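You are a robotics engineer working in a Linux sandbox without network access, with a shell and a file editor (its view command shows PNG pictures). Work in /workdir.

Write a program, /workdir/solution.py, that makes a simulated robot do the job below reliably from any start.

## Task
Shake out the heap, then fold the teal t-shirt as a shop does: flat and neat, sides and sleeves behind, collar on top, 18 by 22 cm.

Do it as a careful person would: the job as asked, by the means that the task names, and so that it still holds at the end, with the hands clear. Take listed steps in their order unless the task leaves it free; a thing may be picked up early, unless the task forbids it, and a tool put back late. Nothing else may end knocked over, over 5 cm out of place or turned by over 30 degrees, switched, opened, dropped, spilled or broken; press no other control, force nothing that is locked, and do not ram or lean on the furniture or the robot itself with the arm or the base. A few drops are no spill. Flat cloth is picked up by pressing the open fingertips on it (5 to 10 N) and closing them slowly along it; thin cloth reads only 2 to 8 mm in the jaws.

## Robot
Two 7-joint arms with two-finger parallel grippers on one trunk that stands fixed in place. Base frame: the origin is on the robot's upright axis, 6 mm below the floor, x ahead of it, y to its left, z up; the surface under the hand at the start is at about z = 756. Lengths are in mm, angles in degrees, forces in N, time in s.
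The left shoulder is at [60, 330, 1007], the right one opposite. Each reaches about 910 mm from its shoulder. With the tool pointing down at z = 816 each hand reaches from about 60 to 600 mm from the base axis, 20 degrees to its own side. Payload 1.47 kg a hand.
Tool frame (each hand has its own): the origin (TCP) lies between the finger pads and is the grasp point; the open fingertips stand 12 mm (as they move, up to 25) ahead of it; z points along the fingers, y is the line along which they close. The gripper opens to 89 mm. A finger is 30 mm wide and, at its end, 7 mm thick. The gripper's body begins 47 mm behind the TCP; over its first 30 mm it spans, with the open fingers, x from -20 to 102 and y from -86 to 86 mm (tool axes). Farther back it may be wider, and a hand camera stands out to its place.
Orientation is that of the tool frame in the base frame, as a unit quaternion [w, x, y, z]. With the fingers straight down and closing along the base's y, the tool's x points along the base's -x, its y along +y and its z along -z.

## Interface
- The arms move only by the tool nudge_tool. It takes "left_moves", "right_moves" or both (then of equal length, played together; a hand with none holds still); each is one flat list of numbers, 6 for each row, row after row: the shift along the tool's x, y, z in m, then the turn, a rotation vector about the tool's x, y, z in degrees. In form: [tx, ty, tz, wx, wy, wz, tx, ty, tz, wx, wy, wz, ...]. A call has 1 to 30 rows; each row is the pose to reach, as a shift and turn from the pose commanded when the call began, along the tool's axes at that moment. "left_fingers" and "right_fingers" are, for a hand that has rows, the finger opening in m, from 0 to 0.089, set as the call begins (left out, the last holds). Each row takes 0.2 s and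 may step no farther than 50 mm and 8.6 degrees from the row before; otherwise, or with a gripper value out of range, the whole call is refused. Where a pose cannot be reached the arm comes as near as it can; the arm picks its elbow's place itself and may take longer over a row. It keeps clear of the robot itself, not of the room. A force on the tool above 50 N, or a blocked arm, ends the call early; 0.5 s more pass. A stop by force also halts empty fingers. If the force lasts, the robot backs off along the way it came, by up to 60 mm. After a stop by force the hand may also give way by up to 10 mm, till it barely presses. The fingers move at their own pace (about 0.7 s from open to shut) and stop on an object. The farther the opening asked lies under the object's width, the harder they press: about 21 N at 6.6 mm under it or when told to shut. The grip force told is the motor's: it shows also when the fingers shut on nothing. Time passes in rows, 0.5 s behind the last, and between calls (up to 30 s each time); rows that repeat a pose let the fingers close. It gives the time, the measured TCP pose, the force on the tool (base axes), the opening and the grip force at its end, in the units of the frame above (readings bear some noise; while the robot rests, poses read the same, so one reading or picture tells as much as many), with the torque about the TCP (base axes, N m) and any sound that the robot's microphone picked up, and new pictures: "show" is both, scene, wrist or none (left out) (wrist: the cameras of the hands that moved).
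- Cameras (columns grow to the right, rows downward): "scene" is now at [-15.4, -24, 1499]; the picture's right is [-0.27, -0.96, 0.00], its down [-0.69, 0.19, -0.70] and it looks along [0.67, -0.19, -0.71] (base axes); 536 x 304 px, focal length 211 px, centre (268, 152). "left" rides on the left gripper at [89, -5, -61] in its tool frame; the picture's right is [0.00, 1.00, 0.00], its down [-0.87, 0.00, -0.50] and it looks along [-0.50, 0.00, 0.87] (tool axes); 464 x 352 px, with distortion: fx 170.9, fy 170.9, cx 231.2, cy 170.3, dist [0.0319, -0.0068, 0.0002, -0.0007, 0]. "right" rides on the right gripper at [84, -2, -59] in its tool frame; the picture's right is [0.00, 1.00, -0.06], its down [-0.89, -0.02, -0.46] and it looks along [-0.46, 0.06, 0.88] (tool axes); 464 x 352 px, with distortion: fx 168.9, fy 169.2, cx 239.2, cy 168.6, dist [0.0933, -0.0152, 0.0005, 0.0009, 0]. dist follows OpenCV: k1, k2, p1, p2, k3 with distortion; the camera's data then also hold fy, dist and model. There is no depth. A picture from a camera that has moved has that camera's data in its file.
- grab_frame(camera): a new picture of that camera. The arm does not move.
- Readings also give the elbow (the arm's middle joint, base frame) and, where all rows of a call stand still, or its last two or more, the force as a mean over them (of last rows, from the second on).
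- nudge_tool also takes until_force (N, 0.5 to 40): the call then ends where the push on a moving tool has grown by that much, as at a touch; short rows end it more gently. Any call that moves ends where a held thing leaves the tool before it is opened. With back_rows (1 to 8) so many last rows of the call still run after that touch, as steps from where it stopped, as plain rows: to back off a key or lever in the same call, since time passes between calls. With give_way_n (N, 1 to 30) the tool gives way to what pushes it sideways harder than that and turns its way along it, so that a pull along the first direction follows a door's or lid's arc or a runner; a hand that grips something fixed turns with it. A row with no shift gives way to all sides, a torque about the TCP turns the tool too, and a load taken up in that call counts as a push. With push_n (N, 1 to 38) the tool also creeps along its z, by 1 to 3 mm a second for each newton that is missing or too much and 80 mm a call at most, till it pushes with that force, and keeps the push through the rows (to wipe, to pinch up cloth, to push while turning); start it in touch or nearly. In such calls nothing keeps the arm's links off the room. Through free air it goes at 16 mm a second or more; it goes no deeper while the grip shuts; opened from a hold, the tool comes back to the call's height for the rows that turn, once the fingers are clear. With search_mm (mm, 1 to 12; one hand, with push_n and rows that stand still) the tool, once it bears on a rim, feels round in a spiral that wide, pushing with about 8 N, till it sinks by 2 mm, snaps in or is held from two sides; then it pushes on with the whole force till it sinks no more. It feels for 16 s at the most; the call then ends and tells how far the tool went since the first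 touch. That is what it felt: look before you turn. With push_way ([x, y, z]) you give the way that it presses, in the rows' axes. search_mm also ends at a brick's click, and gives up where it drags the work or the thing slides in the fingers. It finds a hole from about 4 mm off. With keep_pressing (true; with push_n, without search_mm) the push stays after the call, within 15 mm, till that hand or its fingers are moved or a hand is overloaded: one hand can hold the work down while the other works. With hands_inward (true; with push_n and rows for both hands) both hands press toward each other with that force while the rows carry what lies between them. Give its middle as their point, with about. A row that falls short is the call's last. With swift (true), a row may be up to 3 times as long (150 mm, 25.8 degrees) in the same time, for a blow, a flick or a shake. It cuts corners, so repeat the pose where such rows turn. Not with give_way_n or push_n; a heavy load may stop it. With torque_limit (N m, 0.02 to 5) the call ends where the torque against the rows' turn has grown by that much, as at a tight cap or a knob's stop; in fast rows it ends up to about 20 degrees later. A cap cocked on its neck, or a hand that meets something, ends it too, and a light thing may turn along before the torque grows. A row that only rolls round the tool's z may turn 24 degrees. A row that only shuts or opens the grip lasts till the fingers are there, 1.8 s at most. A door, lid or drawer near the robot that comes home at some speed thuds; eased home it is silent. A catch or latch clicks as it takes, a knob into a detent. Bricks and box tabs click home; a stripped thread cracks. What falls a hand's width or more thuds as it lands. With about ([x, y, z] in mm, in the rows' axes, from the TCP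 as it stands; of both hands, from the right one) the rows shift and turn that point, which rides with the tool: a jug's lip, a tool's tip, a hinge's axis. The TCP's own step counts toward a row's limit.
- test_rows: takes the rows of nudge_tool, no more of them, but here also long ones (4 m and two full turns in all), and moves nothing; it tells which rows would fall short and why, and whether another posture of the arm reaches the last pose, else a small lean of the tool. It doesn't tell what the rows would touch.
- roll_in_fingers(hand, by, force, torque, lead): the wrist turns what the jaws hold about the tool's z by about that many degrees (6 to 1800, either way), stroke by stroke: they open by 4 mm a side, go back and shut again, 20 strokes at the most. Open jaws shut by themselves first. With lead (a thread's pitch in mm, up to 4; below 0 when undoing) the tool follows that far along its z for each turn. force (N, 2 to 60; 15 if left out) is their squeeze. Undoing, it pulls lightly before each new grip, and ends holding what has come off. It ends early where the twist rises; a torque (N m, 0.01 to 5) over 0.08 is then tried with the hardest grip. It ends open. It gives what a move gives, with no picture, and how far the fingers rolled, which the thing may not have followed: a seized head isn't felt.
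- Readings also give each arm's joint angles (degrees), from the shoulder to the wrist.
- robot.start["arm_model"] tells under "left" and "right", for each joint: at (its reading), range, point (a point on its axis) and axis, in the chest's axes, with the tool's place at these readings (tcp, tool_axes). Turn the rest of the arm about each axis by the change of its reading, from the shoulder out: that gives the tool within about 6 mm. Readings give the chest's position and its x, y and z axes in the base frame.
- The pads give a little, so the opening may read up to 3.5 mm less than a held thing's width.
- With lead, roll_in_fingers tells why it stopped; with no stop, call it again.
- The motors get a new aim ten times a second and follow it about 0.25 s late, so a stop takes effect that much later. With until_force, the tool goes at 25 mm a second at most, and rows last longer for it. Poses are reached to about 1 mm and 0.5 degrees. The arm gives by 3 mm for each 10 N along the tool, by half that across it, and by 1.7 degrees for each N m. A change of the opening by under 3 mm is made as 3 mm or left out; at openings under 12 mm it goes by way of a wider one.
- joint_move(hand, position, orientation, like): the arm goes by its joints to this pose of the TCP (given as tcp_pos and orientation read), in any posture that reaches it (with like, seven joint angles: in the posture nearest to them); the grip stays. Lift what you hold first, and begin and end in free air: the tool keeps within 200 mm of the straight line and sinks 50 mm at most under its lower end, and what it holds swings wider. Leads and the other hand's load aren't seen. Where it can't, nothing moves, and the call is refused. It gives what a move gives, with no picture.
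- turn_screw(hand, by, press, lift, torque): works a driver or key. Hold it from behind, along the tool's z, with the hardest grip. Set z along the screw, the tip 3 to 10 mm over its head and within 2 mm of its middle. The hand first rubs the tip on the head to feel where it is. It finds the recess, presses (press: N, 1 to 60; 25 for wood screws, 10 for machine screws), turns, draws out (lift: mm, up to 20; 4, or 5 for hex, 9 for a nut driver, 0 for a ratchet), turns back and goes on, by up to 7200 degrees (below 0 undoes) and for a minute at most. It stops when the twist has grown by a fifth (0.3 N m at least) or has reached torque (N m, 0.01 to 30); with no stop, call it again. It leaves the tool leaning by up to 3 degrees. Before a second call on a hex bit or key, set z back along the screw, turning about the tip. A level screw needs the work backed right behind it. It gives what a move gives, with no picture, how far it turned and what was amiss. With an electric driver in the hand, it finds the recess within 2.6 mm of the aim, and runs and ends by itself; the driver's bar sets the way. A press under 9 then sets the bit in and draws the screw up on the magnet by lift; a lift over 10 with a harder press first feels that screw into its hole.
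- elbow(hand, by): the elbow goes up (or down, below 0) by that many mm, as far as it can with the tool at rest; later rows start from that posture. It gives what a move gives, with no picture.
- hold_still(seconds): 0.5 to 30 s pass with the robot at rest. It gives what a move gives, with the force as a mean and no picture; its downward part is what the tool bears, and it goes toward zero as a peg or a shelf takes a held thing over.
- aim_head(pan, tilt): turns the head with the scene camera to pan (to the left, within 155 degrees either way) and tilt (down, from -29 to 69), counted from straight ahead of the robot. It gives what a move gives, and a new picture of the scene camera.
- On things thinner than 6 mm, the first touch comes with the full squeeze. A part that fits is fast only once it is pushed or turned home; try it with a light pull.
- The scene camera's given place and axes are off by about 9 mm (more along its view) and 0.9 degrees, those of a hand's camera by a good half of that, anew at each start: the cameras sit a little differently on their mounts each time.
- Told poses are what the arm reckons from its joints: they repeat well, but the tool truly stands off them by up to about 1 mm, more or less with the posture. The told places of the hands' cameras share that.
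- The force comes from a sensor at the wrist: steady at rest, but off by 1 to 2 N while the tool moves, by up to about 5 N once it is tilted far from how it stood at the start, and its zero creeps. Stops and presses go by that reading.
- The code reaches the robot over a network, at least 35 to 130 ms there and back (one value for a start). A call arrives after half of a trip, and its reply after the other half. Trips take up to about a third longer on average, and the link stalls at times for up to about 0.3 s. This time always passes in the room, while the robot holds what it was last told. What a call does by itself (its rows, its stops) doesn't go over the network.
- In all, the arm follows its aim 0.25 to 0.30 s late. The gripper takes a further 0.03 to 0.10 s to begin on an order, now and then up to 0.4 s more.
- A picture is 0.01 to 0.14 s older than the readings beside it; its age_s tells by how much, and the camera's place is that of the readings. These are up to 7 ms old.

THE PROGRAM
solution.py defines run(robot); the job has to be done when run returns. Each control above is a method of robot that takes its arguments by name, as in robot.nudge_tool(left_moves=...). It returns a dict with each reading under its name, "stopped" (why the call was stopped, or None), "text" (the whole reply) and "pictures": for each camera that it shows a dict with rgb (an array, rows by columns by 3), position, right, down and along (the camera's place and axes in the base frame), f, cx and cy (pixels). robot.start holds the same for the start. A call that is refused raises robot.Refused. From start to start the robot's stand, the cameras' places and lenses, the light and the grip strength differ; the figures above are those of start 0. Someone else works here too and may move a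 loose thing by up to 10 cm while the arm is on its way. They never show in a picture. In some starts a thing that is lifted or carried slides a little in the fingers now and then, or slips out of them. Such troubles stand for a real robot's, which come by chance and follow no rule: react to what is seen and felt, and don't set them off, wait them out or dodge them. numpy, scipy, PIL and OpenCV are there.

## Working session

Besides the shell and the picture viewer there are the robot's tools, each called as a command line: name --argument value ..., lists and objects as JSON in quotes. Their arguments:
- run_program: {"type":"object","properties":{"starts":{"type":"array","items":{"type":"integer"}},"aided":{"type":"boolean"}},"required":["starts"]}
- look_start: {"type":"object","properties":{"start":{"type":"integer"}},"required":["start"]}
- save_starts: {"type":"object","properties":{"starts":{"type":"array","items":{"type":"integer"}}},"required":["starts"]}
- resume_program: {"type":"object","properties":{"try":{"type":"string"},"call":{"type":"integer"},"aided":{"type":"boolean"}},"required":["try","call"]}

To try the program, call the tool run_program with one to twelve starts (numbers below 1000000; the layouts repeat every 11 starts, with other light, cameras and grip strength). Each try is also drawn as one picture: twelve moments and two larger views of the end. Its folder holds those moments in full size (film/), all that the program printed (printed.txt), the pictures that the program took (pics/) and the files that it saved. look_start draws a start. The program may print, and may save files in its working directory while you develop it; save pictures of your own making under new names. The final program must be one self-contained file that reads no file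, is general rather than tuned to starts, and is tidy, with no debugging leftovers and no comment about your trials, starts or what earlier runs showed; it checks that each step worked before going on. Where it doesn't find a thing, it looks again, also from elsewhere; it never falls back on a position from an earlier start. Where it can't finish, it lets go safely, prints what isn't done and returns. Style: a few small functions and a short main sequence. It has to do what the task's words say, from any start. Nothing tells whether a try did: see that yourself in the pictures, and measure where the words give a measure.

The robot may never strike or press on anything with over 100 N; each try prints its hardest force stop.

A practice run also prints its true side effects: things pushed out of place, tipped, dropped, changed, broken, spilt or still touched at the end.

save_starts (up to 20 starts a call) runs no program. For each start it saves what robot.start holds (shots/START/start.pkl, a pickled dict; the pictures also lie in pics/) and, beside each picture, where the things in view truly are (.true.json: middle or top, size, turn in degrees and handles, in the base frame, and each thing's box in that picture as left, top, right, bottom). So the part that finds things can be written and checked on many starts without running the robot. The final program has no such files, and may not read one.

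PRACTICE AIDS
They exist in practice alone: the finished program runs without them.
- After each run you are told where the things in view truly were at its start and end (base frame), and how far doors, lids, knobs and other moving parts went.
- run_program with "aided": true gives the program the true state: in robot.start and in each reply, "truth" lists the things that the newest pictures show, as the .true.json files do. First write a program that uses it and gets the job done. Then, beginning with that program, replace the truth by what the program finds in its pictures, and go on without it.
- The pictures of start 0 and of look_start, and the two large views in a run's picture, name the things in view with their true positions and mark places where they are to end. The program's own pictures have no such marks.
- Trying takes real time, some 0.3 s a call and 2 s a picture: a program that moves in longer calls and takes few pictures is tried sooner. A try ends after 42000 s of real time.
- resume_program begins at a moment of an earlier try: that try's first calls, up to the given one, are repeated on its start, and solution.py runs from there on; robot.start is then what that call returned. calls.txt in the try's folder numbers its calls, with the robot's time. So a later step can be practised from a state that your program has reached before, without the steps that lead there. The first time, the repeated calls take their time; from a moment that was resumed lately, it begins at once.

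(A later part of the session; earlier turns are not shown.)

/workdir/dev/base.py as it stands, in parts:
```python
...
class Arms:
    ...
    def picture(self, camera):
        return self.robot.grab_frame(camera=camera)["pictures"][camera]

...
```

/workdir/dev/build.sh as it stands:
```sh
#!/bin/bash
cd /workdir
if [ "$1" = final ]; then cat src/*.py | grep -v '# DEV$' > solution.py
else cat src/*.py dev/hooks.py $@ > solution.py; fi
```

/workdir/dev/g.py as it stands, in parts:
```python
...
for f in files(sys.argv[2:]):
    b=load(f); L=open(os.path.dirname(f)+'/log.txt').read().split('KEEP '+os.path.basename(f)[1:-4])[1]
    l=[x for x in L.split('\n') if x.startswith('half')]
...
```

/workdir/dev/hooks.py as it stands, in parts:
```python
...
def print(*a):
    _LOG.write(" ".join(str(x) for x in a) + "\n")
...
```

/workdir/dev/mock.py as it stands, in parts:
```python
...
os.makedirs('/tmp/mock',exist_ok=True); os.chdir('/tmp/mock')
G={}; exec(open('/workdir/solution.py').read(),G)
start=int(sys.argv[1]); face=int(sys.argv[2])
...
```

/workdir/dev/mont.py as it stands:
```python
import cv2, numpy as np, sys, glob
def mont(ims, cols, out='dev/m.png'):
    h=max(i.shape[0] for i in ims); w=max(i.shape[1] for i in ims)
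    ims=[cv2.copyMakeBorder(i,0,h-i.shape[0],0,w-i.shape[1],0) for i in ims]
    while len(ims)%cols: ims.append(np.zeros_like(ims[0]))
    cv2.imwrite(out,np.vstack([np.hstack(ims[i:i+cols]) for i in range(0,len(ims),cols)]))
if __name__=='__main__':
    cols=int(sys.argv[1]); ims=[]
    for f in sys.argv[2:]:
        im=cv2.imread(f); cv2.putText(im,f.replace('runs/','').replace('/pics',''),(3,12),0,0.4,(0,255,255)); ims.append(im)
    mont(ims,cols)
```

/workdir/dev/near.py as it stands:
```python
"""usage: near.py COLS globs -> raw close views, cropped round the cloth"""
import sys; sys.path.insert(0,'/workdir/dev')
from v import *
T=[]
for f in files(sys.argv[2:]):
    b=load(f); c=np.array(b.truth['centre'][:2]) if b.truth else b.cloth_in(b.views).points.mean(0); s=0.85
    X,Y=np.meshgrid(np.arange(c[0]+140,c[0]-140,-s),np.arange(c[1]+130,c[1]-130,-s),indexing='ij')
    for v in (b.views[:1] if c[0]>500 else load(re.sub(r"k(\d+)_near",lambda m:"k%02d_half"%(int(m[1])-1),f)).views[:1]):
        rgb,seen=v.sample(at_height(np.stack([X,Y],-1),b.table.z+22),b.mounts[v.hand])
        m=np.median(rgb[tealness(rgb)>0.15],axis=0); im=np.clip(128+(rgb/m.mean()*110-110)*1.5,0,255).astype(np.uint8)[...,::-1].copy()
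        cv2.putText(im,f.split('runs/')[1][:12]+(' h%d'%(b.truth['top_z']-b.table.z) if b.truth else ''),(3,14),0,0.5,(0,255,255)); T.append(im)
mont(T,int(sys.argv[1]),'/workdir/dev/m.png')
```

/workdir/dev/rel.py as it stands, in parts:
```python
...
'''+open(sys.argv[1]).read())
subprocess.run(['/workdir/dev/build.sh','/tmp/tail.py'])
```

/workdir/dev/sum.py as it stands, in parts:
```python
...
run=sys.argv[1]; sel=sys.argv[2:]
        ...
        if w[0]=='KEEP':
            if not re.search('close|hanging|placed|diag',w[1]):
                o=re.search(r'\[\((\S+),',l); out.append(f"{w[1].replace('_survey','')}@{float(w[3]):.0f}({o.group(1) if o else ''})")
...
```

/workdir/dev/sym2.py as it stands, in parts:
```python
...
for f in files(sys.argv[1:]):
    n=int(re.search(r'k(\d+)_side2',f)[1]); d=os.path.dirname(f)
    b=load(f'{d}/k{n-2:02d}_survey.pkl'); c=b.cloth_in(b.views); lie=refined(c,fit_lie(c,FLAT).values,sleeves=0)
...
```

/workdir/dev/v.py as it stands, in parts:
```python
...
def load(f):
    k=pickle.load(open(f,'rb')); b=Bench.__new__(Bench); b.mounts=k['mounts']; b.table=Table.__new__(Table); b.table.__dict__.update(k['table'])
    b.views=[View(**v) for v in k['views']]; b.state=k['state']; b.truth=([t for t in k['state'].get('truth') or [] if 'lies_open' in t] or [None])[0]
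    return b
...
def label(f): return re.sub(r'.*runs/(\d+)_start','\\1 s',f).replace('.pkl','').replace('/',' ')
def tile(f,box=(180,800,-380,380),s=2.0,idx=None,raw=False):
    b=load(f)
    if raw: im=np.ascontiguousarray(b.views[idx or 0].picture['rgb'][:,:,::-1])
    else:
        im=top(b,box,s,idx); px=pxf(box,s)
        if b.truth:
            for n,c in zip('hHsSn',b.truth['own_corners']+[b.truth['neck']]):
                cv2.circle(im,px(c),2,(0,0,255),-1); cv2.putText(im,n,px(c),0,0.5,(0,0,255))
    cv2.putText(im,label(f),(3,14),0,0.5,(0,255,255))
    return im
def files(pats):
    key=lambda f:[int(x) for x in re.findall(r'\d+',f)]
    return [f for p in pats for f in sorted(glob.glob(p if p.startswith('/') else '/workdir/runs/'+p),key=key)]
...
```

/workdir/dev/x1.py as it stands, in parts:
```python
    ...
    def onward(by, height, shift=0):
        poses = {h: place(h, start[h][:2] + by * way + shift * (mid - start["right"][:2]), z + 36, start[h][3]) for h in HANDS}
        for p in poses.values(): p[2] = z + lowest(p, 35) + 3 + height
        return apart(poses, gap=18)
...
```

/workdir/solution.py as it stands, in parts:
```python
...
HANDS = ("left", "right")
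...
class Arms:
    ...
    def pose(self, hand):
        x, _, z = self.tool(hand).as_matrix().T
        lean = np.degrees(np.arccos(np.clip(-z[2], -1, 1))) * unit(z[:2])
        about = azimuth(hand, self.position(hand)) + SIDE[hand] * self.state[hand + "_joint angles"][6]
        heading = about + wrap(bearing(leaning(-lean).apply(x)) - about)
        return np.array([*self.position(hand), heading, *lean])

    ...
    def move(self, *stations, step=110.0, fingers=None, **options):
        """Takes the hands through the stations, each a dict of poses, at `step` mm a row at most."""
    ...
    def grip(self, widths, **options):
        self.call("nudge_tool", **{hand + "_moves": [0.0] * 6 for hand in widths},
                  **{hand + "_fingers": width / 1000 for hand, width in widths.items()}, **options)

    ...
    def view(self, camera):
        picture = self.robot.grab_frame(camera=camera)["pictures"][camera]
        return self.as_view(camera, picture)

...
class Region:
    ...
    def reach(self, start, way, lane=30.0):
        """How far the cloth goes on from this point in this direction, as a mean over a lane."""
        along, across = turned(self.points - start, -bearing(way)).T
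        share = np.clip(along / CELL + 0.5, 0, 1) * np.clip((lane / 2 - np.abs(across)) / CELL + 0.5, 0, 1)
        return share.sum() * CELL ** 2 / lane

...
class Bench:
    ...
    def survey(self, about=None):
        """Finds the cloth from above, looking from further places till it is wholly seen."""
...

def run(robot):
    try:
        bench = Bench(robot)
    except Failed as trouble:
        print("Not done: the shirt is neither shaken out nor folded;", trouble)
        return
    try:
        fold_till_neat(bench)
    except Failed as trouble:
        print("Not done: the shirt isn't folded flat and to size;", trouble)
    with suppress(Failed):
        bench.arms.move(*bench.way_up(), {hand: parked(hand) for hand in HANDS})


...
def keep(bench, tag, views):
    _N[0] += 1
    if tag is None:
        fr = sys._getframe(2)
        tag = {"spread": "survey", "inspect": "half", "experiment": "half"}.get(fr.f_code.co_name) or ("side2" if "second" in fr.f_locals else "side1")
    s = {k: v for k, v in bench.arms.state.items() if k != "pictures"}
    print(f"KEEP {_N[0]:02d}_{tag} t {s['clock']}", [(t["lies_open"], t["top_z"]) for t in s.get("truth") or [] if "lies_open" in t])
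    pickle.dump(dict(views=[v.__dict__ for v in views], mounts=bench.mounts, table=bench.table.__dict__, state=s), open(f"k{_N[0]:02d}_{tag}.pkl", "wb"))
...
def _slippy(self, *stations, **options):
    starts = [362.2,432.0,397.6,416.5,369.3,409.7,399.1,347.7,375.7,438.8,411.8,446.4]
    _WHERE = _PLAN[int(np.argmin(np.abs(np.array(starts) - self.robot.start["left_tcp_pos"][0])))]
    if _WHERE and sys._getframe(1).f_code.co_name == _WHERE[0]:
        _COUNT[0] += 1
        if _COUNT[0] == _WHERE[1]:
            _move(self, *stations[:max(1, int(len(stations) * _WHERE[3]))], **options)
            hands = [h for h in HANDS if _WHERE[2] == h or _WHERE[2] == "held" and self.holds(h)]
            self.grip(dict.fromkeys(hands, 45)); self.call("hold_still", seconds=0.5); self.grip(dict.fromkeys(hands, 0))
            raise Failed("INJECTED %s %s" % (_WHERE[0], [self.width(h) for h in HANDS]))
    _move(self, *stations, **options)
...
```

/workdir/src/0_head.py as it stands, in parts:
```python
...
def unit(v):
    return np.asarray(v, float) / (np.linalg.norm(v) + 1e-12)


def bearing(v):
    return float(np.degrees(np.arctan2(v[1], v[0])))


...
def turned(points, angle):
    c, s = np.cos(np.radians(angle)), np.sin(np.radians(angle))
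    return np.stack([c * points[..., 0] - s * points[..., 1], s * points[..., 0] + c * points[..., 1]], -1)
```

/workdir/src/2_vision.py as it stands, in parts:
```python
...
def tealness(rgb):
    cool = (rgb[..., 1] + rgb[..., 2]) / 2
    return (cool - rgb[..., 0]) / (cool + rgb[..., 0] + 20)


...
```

View /workdir/dev/m.png

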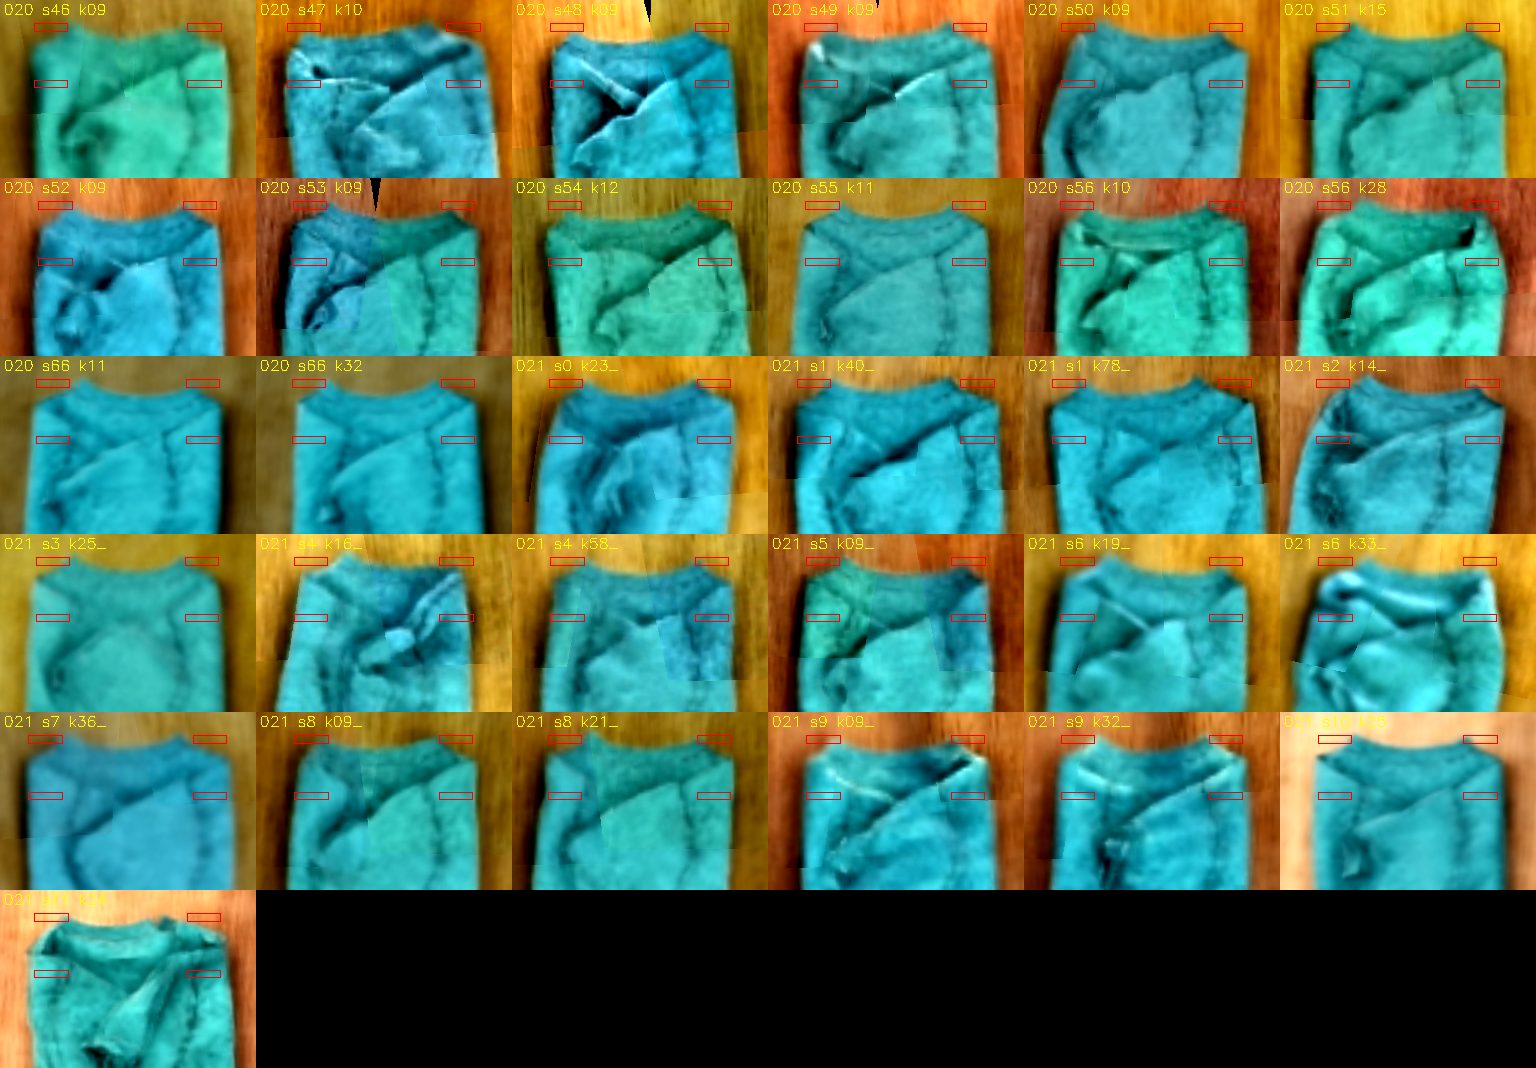

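```bash
cd /workdir && cat > dev/drag.py <<'EOF'
import sys,os; sys.path.insert(0,'/workdir/dev')
from v import *
for f in files(sys.argv[1:]):
    g=re.sub(r'k(\d+)_side2',lambda m:'k%02d_half'%(int(m[1])+1),f)
    if not os.path.exists(g): continue
    a,b=load(f),load(g); L=open(os.path.dirname(f)+'/log.txt').read().split('KEEP '+os.path.basename(f)[1:-4])[1].split('\n')
    plan=[x for x in L if x.startswith('plan')][0].split()[2]; fo=re.findall(r'[lr] (\[.*?\])',[x for x in L if x.startswith('folded')][0]); pi=re.findall(r'[lr] (\[.*?\])',[x for x in L if x.startswith('pinched')][1])
    s=''
    if a.truth:
        h0,h1=(np.mean(t.truth['own_corners'][:2],0)[:2] for t in (a,b)); al=unit(np.array(a.truth['neck'][:2])-h0); s=turned(h1-h0,-bearing(al)).round().astype(int)
    print(label(f)[:7],plan[0],s,*[str(eval(x)[3:]).replace(' ','') for x in pi+fo])
EOF
python dev/drag.py '02[01]_start*/k*_side2.pkl'
```

```text
020 s46 l  [89,0,0] [-91,0,0] [89,0,0] [-91,0,0]
020 s47 l  [93,0,0] [-88,0,0] [92,0,0] [-88,5,2]
020 s48 l  [89,0,0] [-91,0,0] [89,0,0] [-91,0,0]
020 s49 l  [91,0,0] [-89,0,0] [90,0,0] [-89,0,0]
020 s50 l  [87,0,0] [-93,0,1] [87,0,0] [-93,-1,0]
020 s51 l  [92,0,0] [-87,0,0] [92,0,0] [-87,0,0]
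020 s52 l  [89,0,0] [-92,0,0] [89,-1,0] [-91,0,0]
020 s53 l  [89,0,0] [-91,0,0] [89,0,0] [-91,0,0]
020 s54 l  [95,0,0] [-86,0,1] [94,0,0] [-86,0,0]
020 s55 l  [87,2,-11] [-93,3,6] [87,0,0] [-93,0,0]
020 s56 l  [92,0,0] [-88,0,0] [92,0,0] [-88,0,0]
020 s56 l  [83,0,0] [-97,0,0] [83,3,-1] [-97,0,0]
020 s66 l  [89,2,-1] [-91,2,6] [88,0,0] [-91,0,0]
020 s66 l  [94,2,-1] [-86,2,6] [94,0,0] [-86,0,0]
021 s0  l [8 9] [83,0,0] [-97,0,1] [82,4,-2] [-97,0,0]
021 s1  l [10 -1] [93,0,0] [-87,0,0] [93,0,0] [-87,0,0]
021 s1  l [12 -7] [90,0,0] [-14,0,0] [90,0,0] [-90,-1,0]
021 s2  l [13  9] [87,0,0] [-93,0,0] [87,0,0] [-93,0,0]
021 s3  l [12  7] [87,1,-16] [-93,3,6] [86,0,0] [-93,0,0]
021 s4  l [-8 -1] [83,0,0] [-98,0,0] [82,0,0] [-98,0,-1]
021 s4  l [  1 -12] [89,0,0] [-92,0,0] [88,0,0] [-91,0,0]
021 s5  l [12 17] [90,0,0] [-91,0,0] [89,0,0] [-90,0,0]
021 s6  l [15  9] [95,1,0] [-14,0,0] [95,0,0] [-85,-1,0]
021 s6  l [20 -4] [97,0,0] [-14,0,0] [97,0,0] [-84,-1,0]
021 s7  l [ 8 17] [89,0,0] [-91,0,0] [88,0,0] [-91,0,0]
021 s8  l [ 2 10] [85,0,0] [-94,1,0] [85,0,0] [-94,0,0]
021 s9  l [-1 24] [88,0,0] [-92,0,0] [88,0,0] [-92,0,0]
021 s10 l [4 2] [91,0,0] [-89,0,0] [91,0,0] [-89,0,0]
021 s11 l [ 8 -3] [93,2,-1] [-88,0,0] [92,0,0] [-87,0,0]
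```

```bash
cd /workdir && cat > dev/var.py <<'EOF'
"""usage: var.py 'list of variant dicts' subs.py -> dev build with a variant per start (by start number mod n)"""
import sys,pickle,glob,subprocess
subprocess.run(['/workdir/dev/build.sh'])
s=open('/workdir/solution.py').read()
X={int(f.split('/')[-2]):pickle.load(open(f,'rb'))['left_tcp_pos'] for f in glob.glob('/workdir/shots/*/start.pkl')}
def sub(a,b):
    global s
    assert a in s,a; s=s.replace(a,b,1)
exec(open(sys.argv[1]).read())
sub('def run(robot):\n','def run(robot):\n    choose(robot)\n')
s+='''

V={}
def choose(robot):
    X=%r; vs=%r
    n=min(X,key=lambda k:np.linalg.norm(np.subtract(X[k],robot.start["left_tcp_pos"]))); V.update(vs[n%%len(vs)]); print("VARIANT",V)
def snap(bench,tag):
    keep(bench,tag,[bench.arms.view(h) for h in HANDS])
'''%({k:list(map(float,v)) for k,v in X.items()},VARIANTS)
open('/workdir/solution.py','w').write(s); print(sorted(X))
EOF
cat > dev/s1.py <<'EOF'
VARIANTS=[dict(inset=18,deep=94),dict(inset=18,deep=103),dict(inset=9,deep=96)]
sub("out, 16) - 18, 65)","out, 16) - V['inset'], 65)")
sub("below = 94 - cloth.reach(collar - 70 * along + aside - 3 * out,","below = V['deep'] - cloth.reach(collar - 70 * along + aside - 3 * out,")
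sub("    start = {hand: arms.pose(hand) for hand in HANDS}\n","    start = {hand: arms.pose(hand) for hand in HANDS}\n    if jaws == 44: snap(bench, 'w0')\n")
sub("""    bench.arms.grip(dict.fromkeys(HANDS, 45))
    bench.arms.move(onward(15, 30), onward(60, 22), onward(95, 10), onward(105, 60), step=30)
""","""    snap(bench, 'w1')
    bench.arms.grip(dict.fromkeys(HANDS, 45))
    snap(bench, 'w2')
    bench.arms.move(onward(15, 30), onward(45, 24.7), step=30)
    snap(bench, 'w3')
    bench.arms.move(onward(60, 22), onward(95, 10), onward(105, 60), step=30)
    snap(bench, 'w4')
""")
sub("    allowed = 1.0\n","    allowed = 100.0\n")
sub("LAST_BEGINNING = 1100.0","LAST_BEGINNING = 60.0")
sub("    for _ in range(8):\n        cloth = bench.survey()","    for _ in range(5):\n        cloth = bench.survey()")
EOF
python dev/var.py dev/s1.py; python dev/mock.py 1 1 2>&1 | grep 'VAR\|Error\|END\|_w'; sed -i "s/'close|hanging|placed|diag'/'close|hanging|placed|diag|_w|near|laid|side'/" dev/sum.py
```

```text
[0, 1, 2, 3, 4, 5, 6, 7, 8, 9, 10, 11, 12, 13, 14, 15, 16, 17, 18, 19]
VARIANT {'inset': 18, 'deep': 103}
KEEP 12_w0 t 108.3 []
KEEP 13_w1 t 110.3 []
KEEP 14_w2 t 111.1 []
KEEP 15_w3 t 112.3 []
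KEEP 16_w4 t 113.9 []
END 220 x 179 fill 0.99 print 5064 h 35 fault 0.09
```

run_program --starts '[1,2,3,4,5,6,7,8,9,15,16,17]' --aided true

```text
start 1: the program ran to its end; ended at 175 s after 109 calls; force stops 0; side effects: none; picture: runs/022_start1/film.png
truly, at the start (base frame, mm): teal t-shirt middle [576.0, -271.0, 787.0], its own corners (two of the hem, then the upper outer ends) [[495.0, -270.0, 755.0], [567.0, -265.0, 755.0], [610.0, -376.0, 755.0], [528.0, -190.0, 755.0]], the middle of its top edge [659.0, -303.0, 757.0], 20% lying open
truly, at the end (base frame, mm): teal t-shirt middle [620.0, -13.0, 770.0], its own corners (two of the hem, then the upper outer ends) [[702.0, -8.0, 763.0], [691.0, -32.0, 763.0], [641.0, 28.0, 778.0], [617.0, -17.0, 759.0]], the middle of its top edge [730.0, -6.0, 766.0], 23% lying open

start 2: the program ran to its end; ended at 165 s after 103 calls; force stops 0; side effects: none; picture: runs/022_start2/film.png
truly, at the start (base frame, mm): teal t-shirt middle [616.0, -117.0, 785.0], its own corners (two of the hem, then the upper outer ends) [[536.0, -133.0, 753.0], [606.0, -112.0, 753.0], [673.0, -211.0, 753.0], [550.0, -49.0, 753.0]], the middle of its top edge [703.0, -129.0, 755.0], 20% lying open
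truly, at the end (base frame, mm): teal t-shirt middle [383.0, 7.0, 759.0], its own corners (two of the hem, then the upper outer ends) [[327.0, 290.0, 763.0], [503.0, 69.0, 770.0], [340.0, -236.0, 763.0], [576.0, 71.0, 763.0]], the middle of its top edge [431.0, -149.0, 754.0], 55% lying open

start 3: the program ran to its end; ended at 196 s after 117 calls; force stops 0; side effects: none; picture: runs/022_start3/film.png
truly, at the start (base frame, mm): teal t-shirt middle [616.0, -201.0, 790.0], its own corners (two of the hem, then the upper outer ends) [[535.0, -198.0, 758.0], [607.0, -194.0, 758.0], [650.0, -306.0, 758.0], [568.0, -119.0, 758.0]], the middle of its top edge [698.0, -233.0, 760.0], 20% lying open
truly, at the end (base frame, mm): teal t-shirt middle [652.0, -9.0, 772.0], its own corners (two of the hem, then the upper outer ends) [[743.0, -5.0, 769.0], [727.0, -18.0, 772.0], [669.0, 40.0, 769.0], [650.0, -66.0, 766.0]], the middle of its top edge [738.0, -27.0, 790.0], 23% lying open

start 4: the program ran to its end; ended at 152 s after 94 calls; force stops 0; side effects: none; picture: runs/022_start4/film.png
truly, at the start (base frame, mm): teal t-shirt middle [600.0, -184.0, 792.0], its own corners (two of the hem, then the upper outer ends) [[519.0, -192.0, 760.0], [590.0, -179.0, 760.0], [646.0, -284.0, 760.0], [542.0, -109.0, 760.0]], the middle of its top edge [685.0, -206.0, 762.0], 20% lying open
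truly, at the end (base frame, mm): teal t-shirt middle [612.0, 0.0, 772.0], its own corners (two of the hem, then the upper outer ends) [[708.0, 1.0, 770.0], [694.0, -24.0, 772.0], [626.0, 41.0, 772.0], [624.0, -60.0, 768.0]], the middle of its top edge [718.0, 1.0, 771.0], 24% lying open

start 5: the program ran to its end; ended at 148 s after 95 calls; force stops 0; side effects: none; picture: runs/022_start5/film.png
truly, at the start (base frame, mm): teal t-shirt middle [609.0, -190.0, 780.0], its own corners (two of the hem, then the upper outer ends) [[690.0, -179.0, 748.0], [619.0, -195.0, 748.0], [559.0, -92.0, 748.0], [670.0, -263.0, 748.0]], the middle of its top edge [523.0, -172.0, 750.0], 20% lying open
truly, at the end (base frame, mm): teal t-shirt middle [621.0, -1.0, 760.0], its own corners (two of the hem, then the upper outer ends) [[719.0, 40.0, 765.0], [706.0, -25.0, 756.0], [636.0, 28.0, 765.0], [626.0, -63.0, 756.0]], the middle of its top edge [720.0, 0.0, 765.0], 25% lying open

start 6: the program ran to its end; ended at 149 s after 95 calls; force stops 0; side effects: none; picture: runs/022_start6/film.png
truly, at the start (base frame, mm): teal t-shirt middle [602.0, -182.0, 780.0], its own corners (two of the hem, then the upper outer ends) [[682.0, -170.0, 748.0], [612.0, -187.0, 748.0], [551.0, -84.0, 748.0], [663.0, -254.0, 748.0]], the middle of its top edge [516.0, -164.0, 750.0], 20% lying open
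truly, at the end (base frame, mm): teal t-shirt middle [610.0, -15.0, 760.0], its own corners (two of the hem, then the upper outer ends) [[707.0, 6.0, 761.0], [697.0, -43.0, 756.0], [621.0, 15.0, 768.0], [604.0, -61.0, 756.0]], the middle of its top edge [707.0, -27.0, 758.0], 25% lying open

start 7: the program ran to its end; ended at 152 s after 95 calls; force stops 0; side effects: none; picture: runs/022_start7/film.png
truly, at the start (base frame, mm): teal t-shirt middle [602.0, -129.0, 782.0], its own corners (two of the hem, then the upper outer ends) [[523.0, -144.0, 751.0], [592.0, -125.0, 751.0], [658.0, -225.0, 750.0], [539.0, -60.0, 750.0]], the middle of its top edge [690.0, -143.0, 752.0], 20% lying open
truly, at the end (base frame, mm): teal t-shirt middle [599.0, 1.0, 763.0], its own corners (two of the hem, then the upper outer ends) [[689.0, 15.0, 762.0], [689.0, -29.0, 761.0], [610.0, 66.0, 764.0], [614.0, -37.0, 765.0]], the middle of its top edge [708.0, -5.0, 755.0], 25% lying open

start 8: the program ran to its end; ended at 167 s after 103 calls; force stops 0; side effects: none; picture: runs/022_start8/film.png
truly, at the start (base frame, mm): teal t-shirt middle [572.0, -233.0, 788.0], its own corners (two of the hem, then the upper outer ends) [[653.0, -230.0, 756.0], [581.0, -239.0, 756.0], [532.0, -130.0, 756.0], [624.0, -311.0, 756.0]], the middle of its top edge [488.0, -205.0, 758.0], 20% lying open
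truly, at the end (base frame, mm): teal t-shirt middle [614.0, -9.0, 770.0], its own corners (two of the hem, then the upper outer ends) [[707.0, -3.0, 772.0], [704.0, -33.0, 765.0], [628.0, 13.0, 769.0], [596.0, -32.0, 759.0]], the middle of its top edge [673.0, -6.0, 800.0], 23% lying open

start 9: the program ran to its end; ended at 154 s after 95 calls; force stops 0; side effects: none; picture: runs/022_start9/film.png
truly, at the start (base frame, mm): teal t-shirt middle [561.0, -248.0, 780.0], its own corners (two of the hem, then the upper outer ends) [[642.0, -248.0, 748.0], [570.0, -255.0, 748.0], [524.0, -144.0, 748.0], [611.0, -328.0, 748.0]], the middle of its top edge [478.0, -218.0, 750.0], 20% lying open
truly, at the end (base frame, mm): teal t-shirt middle [602.0, -3.0, 760.0], its own corners (two of the hem, then the upper outer ends) [[687.0, 8.0, 758.0], [686.0, -30.0, 757.0], [616.0, 36.0, 762.0], [609.0, 8.0, 752.0]], the middle of its top edge [705.0, -11.0, 751.0], 25% lying open

start 15: the program ran to its end; ended at 156 s after 104 calls; force stops 0; side effects: none; picture: runs/022_start15/film.png
truly, at the start (base frame, mm): teal t-shirt middle [600.0, -184.0, 792.0], its own corners (two of the hem, then the upper outer ends) [[519.0, -192.0, 760.0], [590.0, -179.0, 760.0], [646.0, -284.0, 760.0], [542.0, -109.0, 760.0]], the middle of its top edge [685.0, -206.0, 762.0], 20% lying open
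truly, at the end (base frame, mm): teal t-shirt middle [629.0, -3.0, 772.0], its own corners (two of the hem, then the upper outer ends) [[721.0, 2.0, 775.0], [709.0, -24.0, 768.0], [647.0, 28.0, 778.0], [631.0, -17.0, 764.0]], the middle of its top edge [742.0, 11.0, 773.0], 25% lying open

start 16: the program ran to its end; ended at 155 s after 95 calls; force stops 0; side effects: none; picture: runs/022_start16/film.png
truly, at the start (base frame, mm): teal t-shirt middle [609.0, -190.0, 780.0], its own corners (two of the hem, then the upper outer ends) [[690.0, -179.0, 748.0], [619.0, -195.0, 748.0], [559.0, -92.0, 748.0], [670.0, -263.0, 748.0]], the middle of its top edge [523.0, -172.0, 750.0], 20% lying open
truly, at the end (base frame, mm): teal t-shirt middle [622.0, -2.0, 760.0], its own corners (two of the hem, then the upper outer ends) [[715.0, 3.0, 763.0], [710.0, -27.0, 756.0], [639.0, 12.0, 764.0], [624.0, -35.0, 761.0]], the middle of its top edge [733.0, -6.0, 767.0], 25% lying open

start 17: the program ran to its end; ended at 146 s after 95 calls; force stops 0; side effects: none; picture: runs/022_start17/film.png
truly, at the start (base frame, mm): teal t-shirt middle [602.0, -182.0, 780.0], its own corners (two of the hem, then the upper outer ends) [[682.0, -170.0, 748.0], [612.0, -187.0, 748.0], [551.0, -84.0, 748.0], [663.0, -254.0, 748.0]], the middle of its top edge [516.0, -164.0, 750.0], 20% lying open
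truly, at the end (base frame, mm): teal t-shirt middle [610.0, -21.0, 760.0], its own corners (two of the hem, then the upper outer ends) [[698.0, -9.0, 763.0], [700.0, -51.0, 760.0], [605.0, 12.0, 763.0], [631.0, -12.0, 758.0]], the middle of its top edge [707.0, -28.0, 761.0], 24% lying open
```

```bash
cd /workdir; python dev/sum.py 022 | sed 's/()//g; s/ U / /g; s/ U / /g; s/ FOLD//g; s/ fill//g; s/ print//g'; python dev/near.py 6 022_start{3,6,9,15,1,4,7,16,5,8,17}/k*_near.pkl
```

```text
1: 01@11(0.2) T484 D D 06@55(0.65) T375 D 07@82(0.94) T373 D 08@104(0.94) 16_half@169(0.23) END 222 x 176 0.90 8392 h 48 fault 2.40
2: 01@12(0.2) T492 D 06@48(0.43) T522 D D 11@83(0.69) T365 D 12@109(0.91) T361 D 13@131(0.91) T476 D !the shirt could not be spread flat! !the shirt isn't folded flat and to size; no atte!
3: 01@13(0.2) T502 D 06@58(0.32) T529 D D 11@100(0.68) T369 D 12@124(0.93) 20_half@189(0.23) END 205 x 172 0.91 9824 h 45 fault 1.80
4: 01@11(0.2) T537 D D 06@58(0.67) T354 D 07@83(0.95) 15_half@146(0.24) END 218 x 179 0.91 9296 h 33 fault 0.45
5: 01@12(0.2) T477 D D 06@51(0.67) T345 D 07@75(0.95) 15_half@142(0.25) END 212 x 184 0.92 9164 h 38 fault 0.50
6: 01@12(0.2) T490 D D 06@53(0.63) T371 D 07@78(0.93) 15_half@143(0.25) END 206 x 191 0.93 9536 h 34 fault 0.90
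7: 01@14(0.2) T531 D D 06@58(0.71) T388 D 07@82(0.95) 15_half@146(0.25) END 219 x 180 0.94 9256 h 38 fault 0.30
8: 01@14(0.2) T482 D D 06@58(0.64) T349 D 07@85(0.95) 15_half@162(0.23) END 205 x 174 0.94 9892 h 46 fault 2.10
9: 01@12(0.2) T487 D D 06@57(0.66) T342 D 07@81(0.95) 15_half@148(0.25) END 214 x 185 0.93 8476 h 36 fault 0.38
15: 01@12(0.2) T480 D D 06@54(0.65) T350 D 07@82(0.94) 15_half@150(0.25) END 218 x 180 0.93 9340 h 36 fault 0.11
16: 01@12(0.2) T474 D D 06@54(0.67) T342 D 07@76(0.94) 15_half@148(0.25) END 218 x 178 0.92 9604 h 36 fault 0.23
17: 01@12(0.2) T478 D D 06@51(0.66) T351 D 07@75(0.92) 15_half@141(0.24) END 206 x 181 0.94 8080 h 33 fault 0.85
```

View /workdir/dev/m.png

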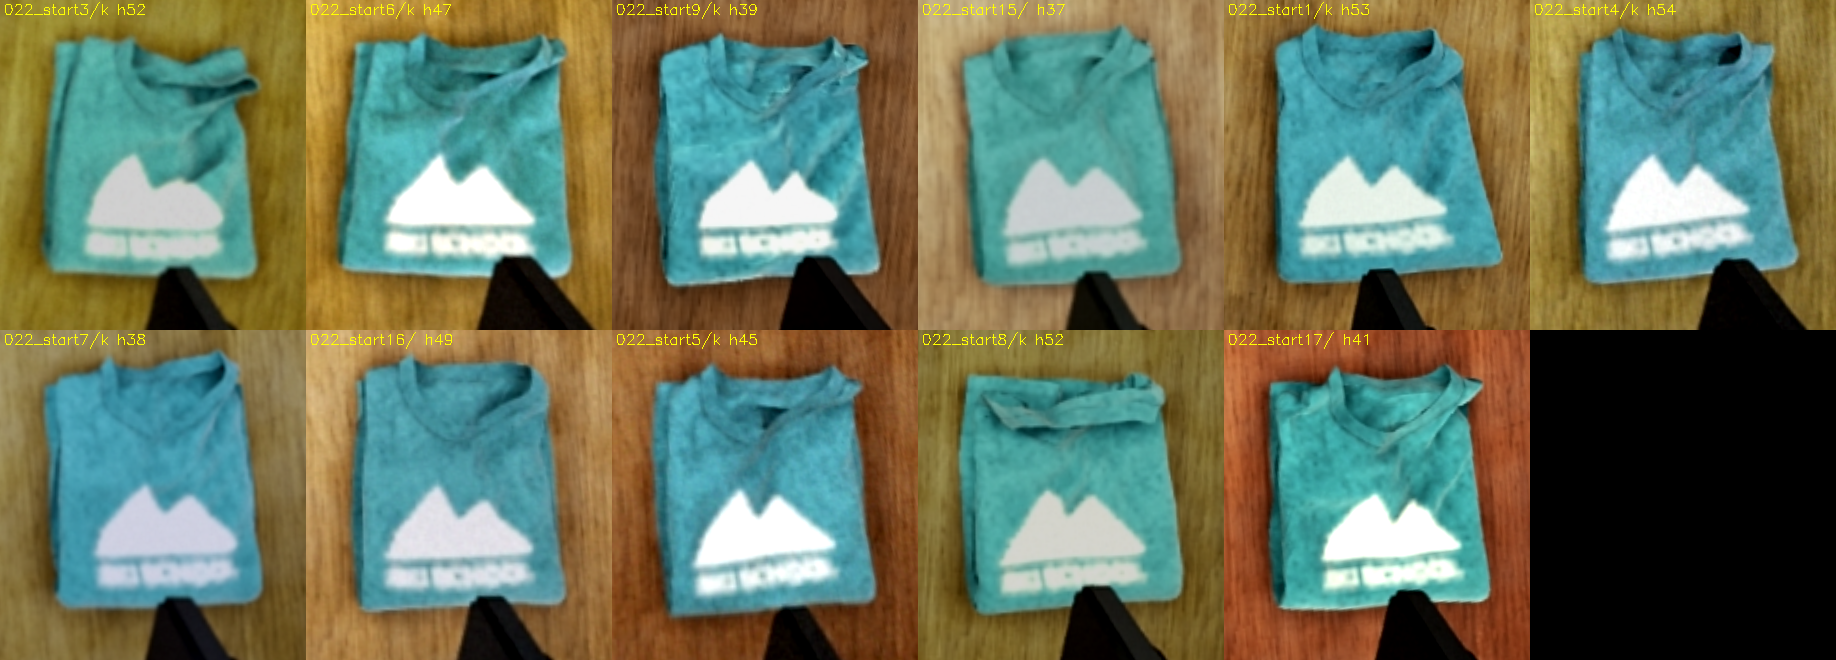

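```bash
cd /workdir; cat > dev/w.py <<'EOF'
"""usage: w.py hand(0/1) tags dirs -> wrist pictures at stages"""
import sys; sys.path.insert(0,'/workdir/dev')
from v import *
T=[]; tags=sys.argv[2].split(',')
for d in sys.argv[3:]:
  for h in map(int,sys.argv[1]):
    for t in tags:
        f=files([f'{d}/k*_{t}.pkl'])[-1]; rgb=load(f).views[h].picture['rgb'].astype(float)
        m=np.median(rgb[tealness(rgb)>0.15],axis=0); im=np.clip(128+(rgb/m.mean()*110-110)*1.6,0,255).astype(np.uint8)[...,::-1]
        im=cv2.resize(im[130:330,110:360],None,fx=1.25,fy=1.25); cv2.putText(im,d[9:]+' '+t+' '+'LR'[h],(3,14),0,0.5,(0,255,255)); T.append(im)
mont(T,len(tags),'/workdir/dev/m.png')
EOF
python dev/w.py 1 w0,w1,w2,w3,w4 022_start{3,6,4,7}
```

```text
(no output)
```

View /workdir/dev/m.png

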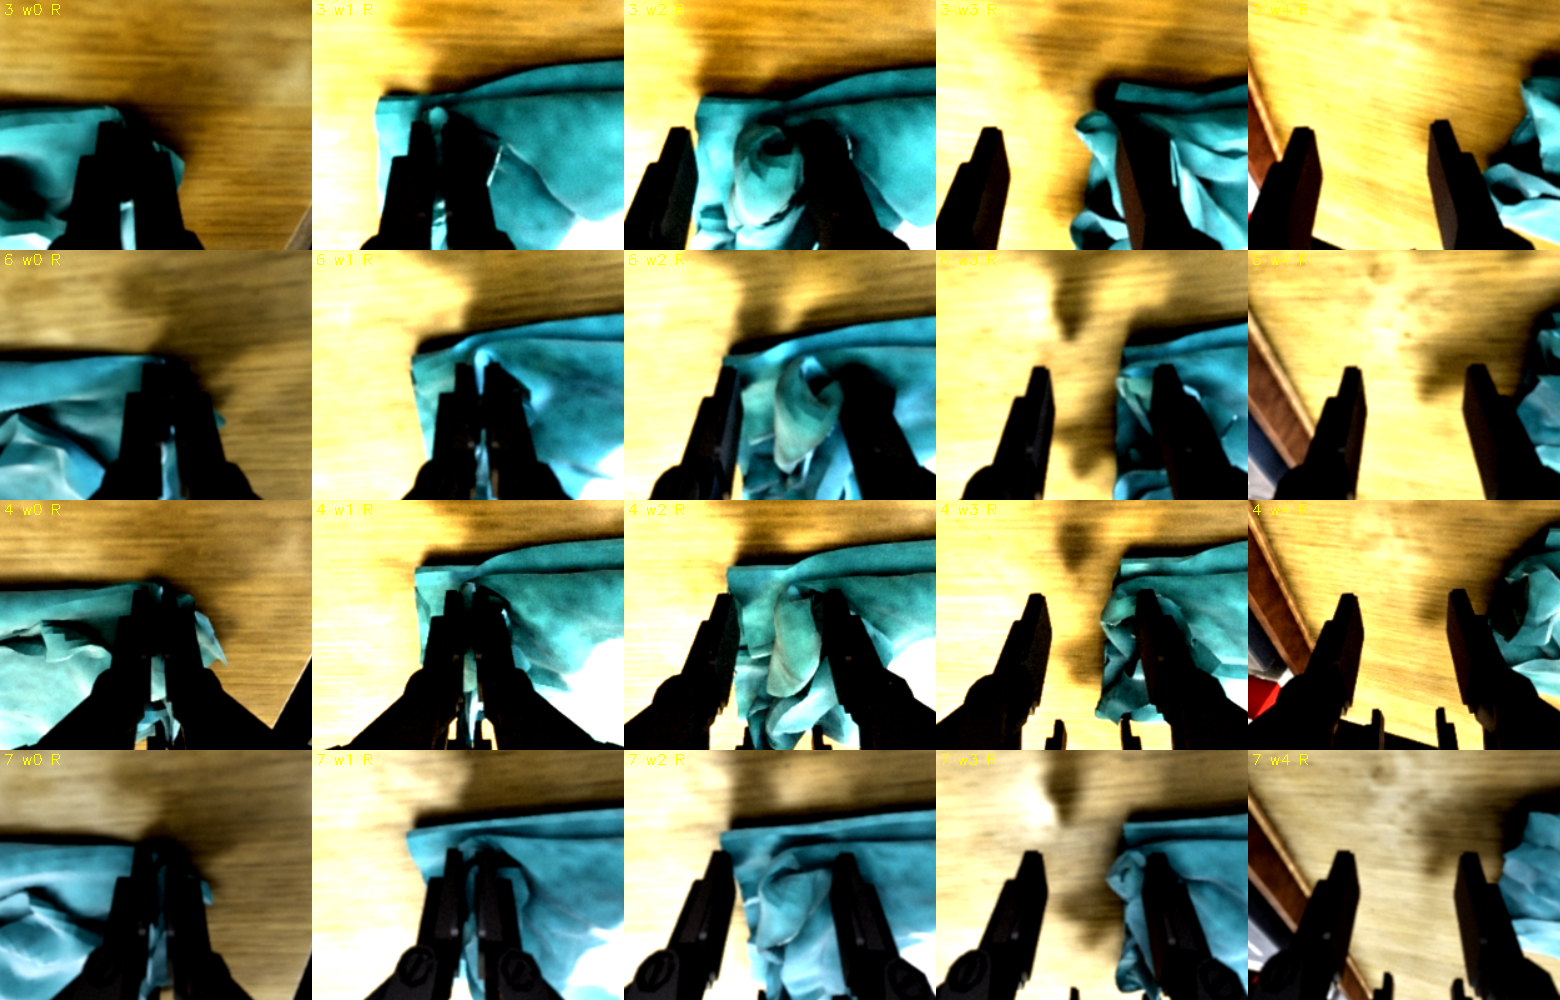

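```bash
cd /workdir; sed -i 's/fx=1.25,fy=1.25/fx=1.0,fy=1.0/; s/mont(T,len(tags)/mont(T,6/' dev/w.py; python dev/w.py 0 w0,w2,w3 022_start{3,6,4,7,9,8}; grep -n 'nudge\|grab' runs/022_start6/calls.txt | sed -n '60,75p' | cut -c1-110
```

```text
61:61 102.7 s nudge_tool
62:62 108.3 s nudge_tool
63:63 110.4 s nudge_tool
64:64 111.7 s nudge_tool
65:65 113.3 s nudge_tool
66:66 116.1 s nudge_tool
67:67 116.2 s grab_frame
68:68 116.3 s grab_frame
69:69 119.2 s nudge_tool
70:70 121.0 s nudge_tool
71:71 123.2 s nudge_tool
72:72 125.0 s nudge_tool
73:73 125.0 s grab_frame
74:74 125.1 s grab_frame
75:75 128.0 s nudge_tool
76:76 128.0 s grab_frame
```

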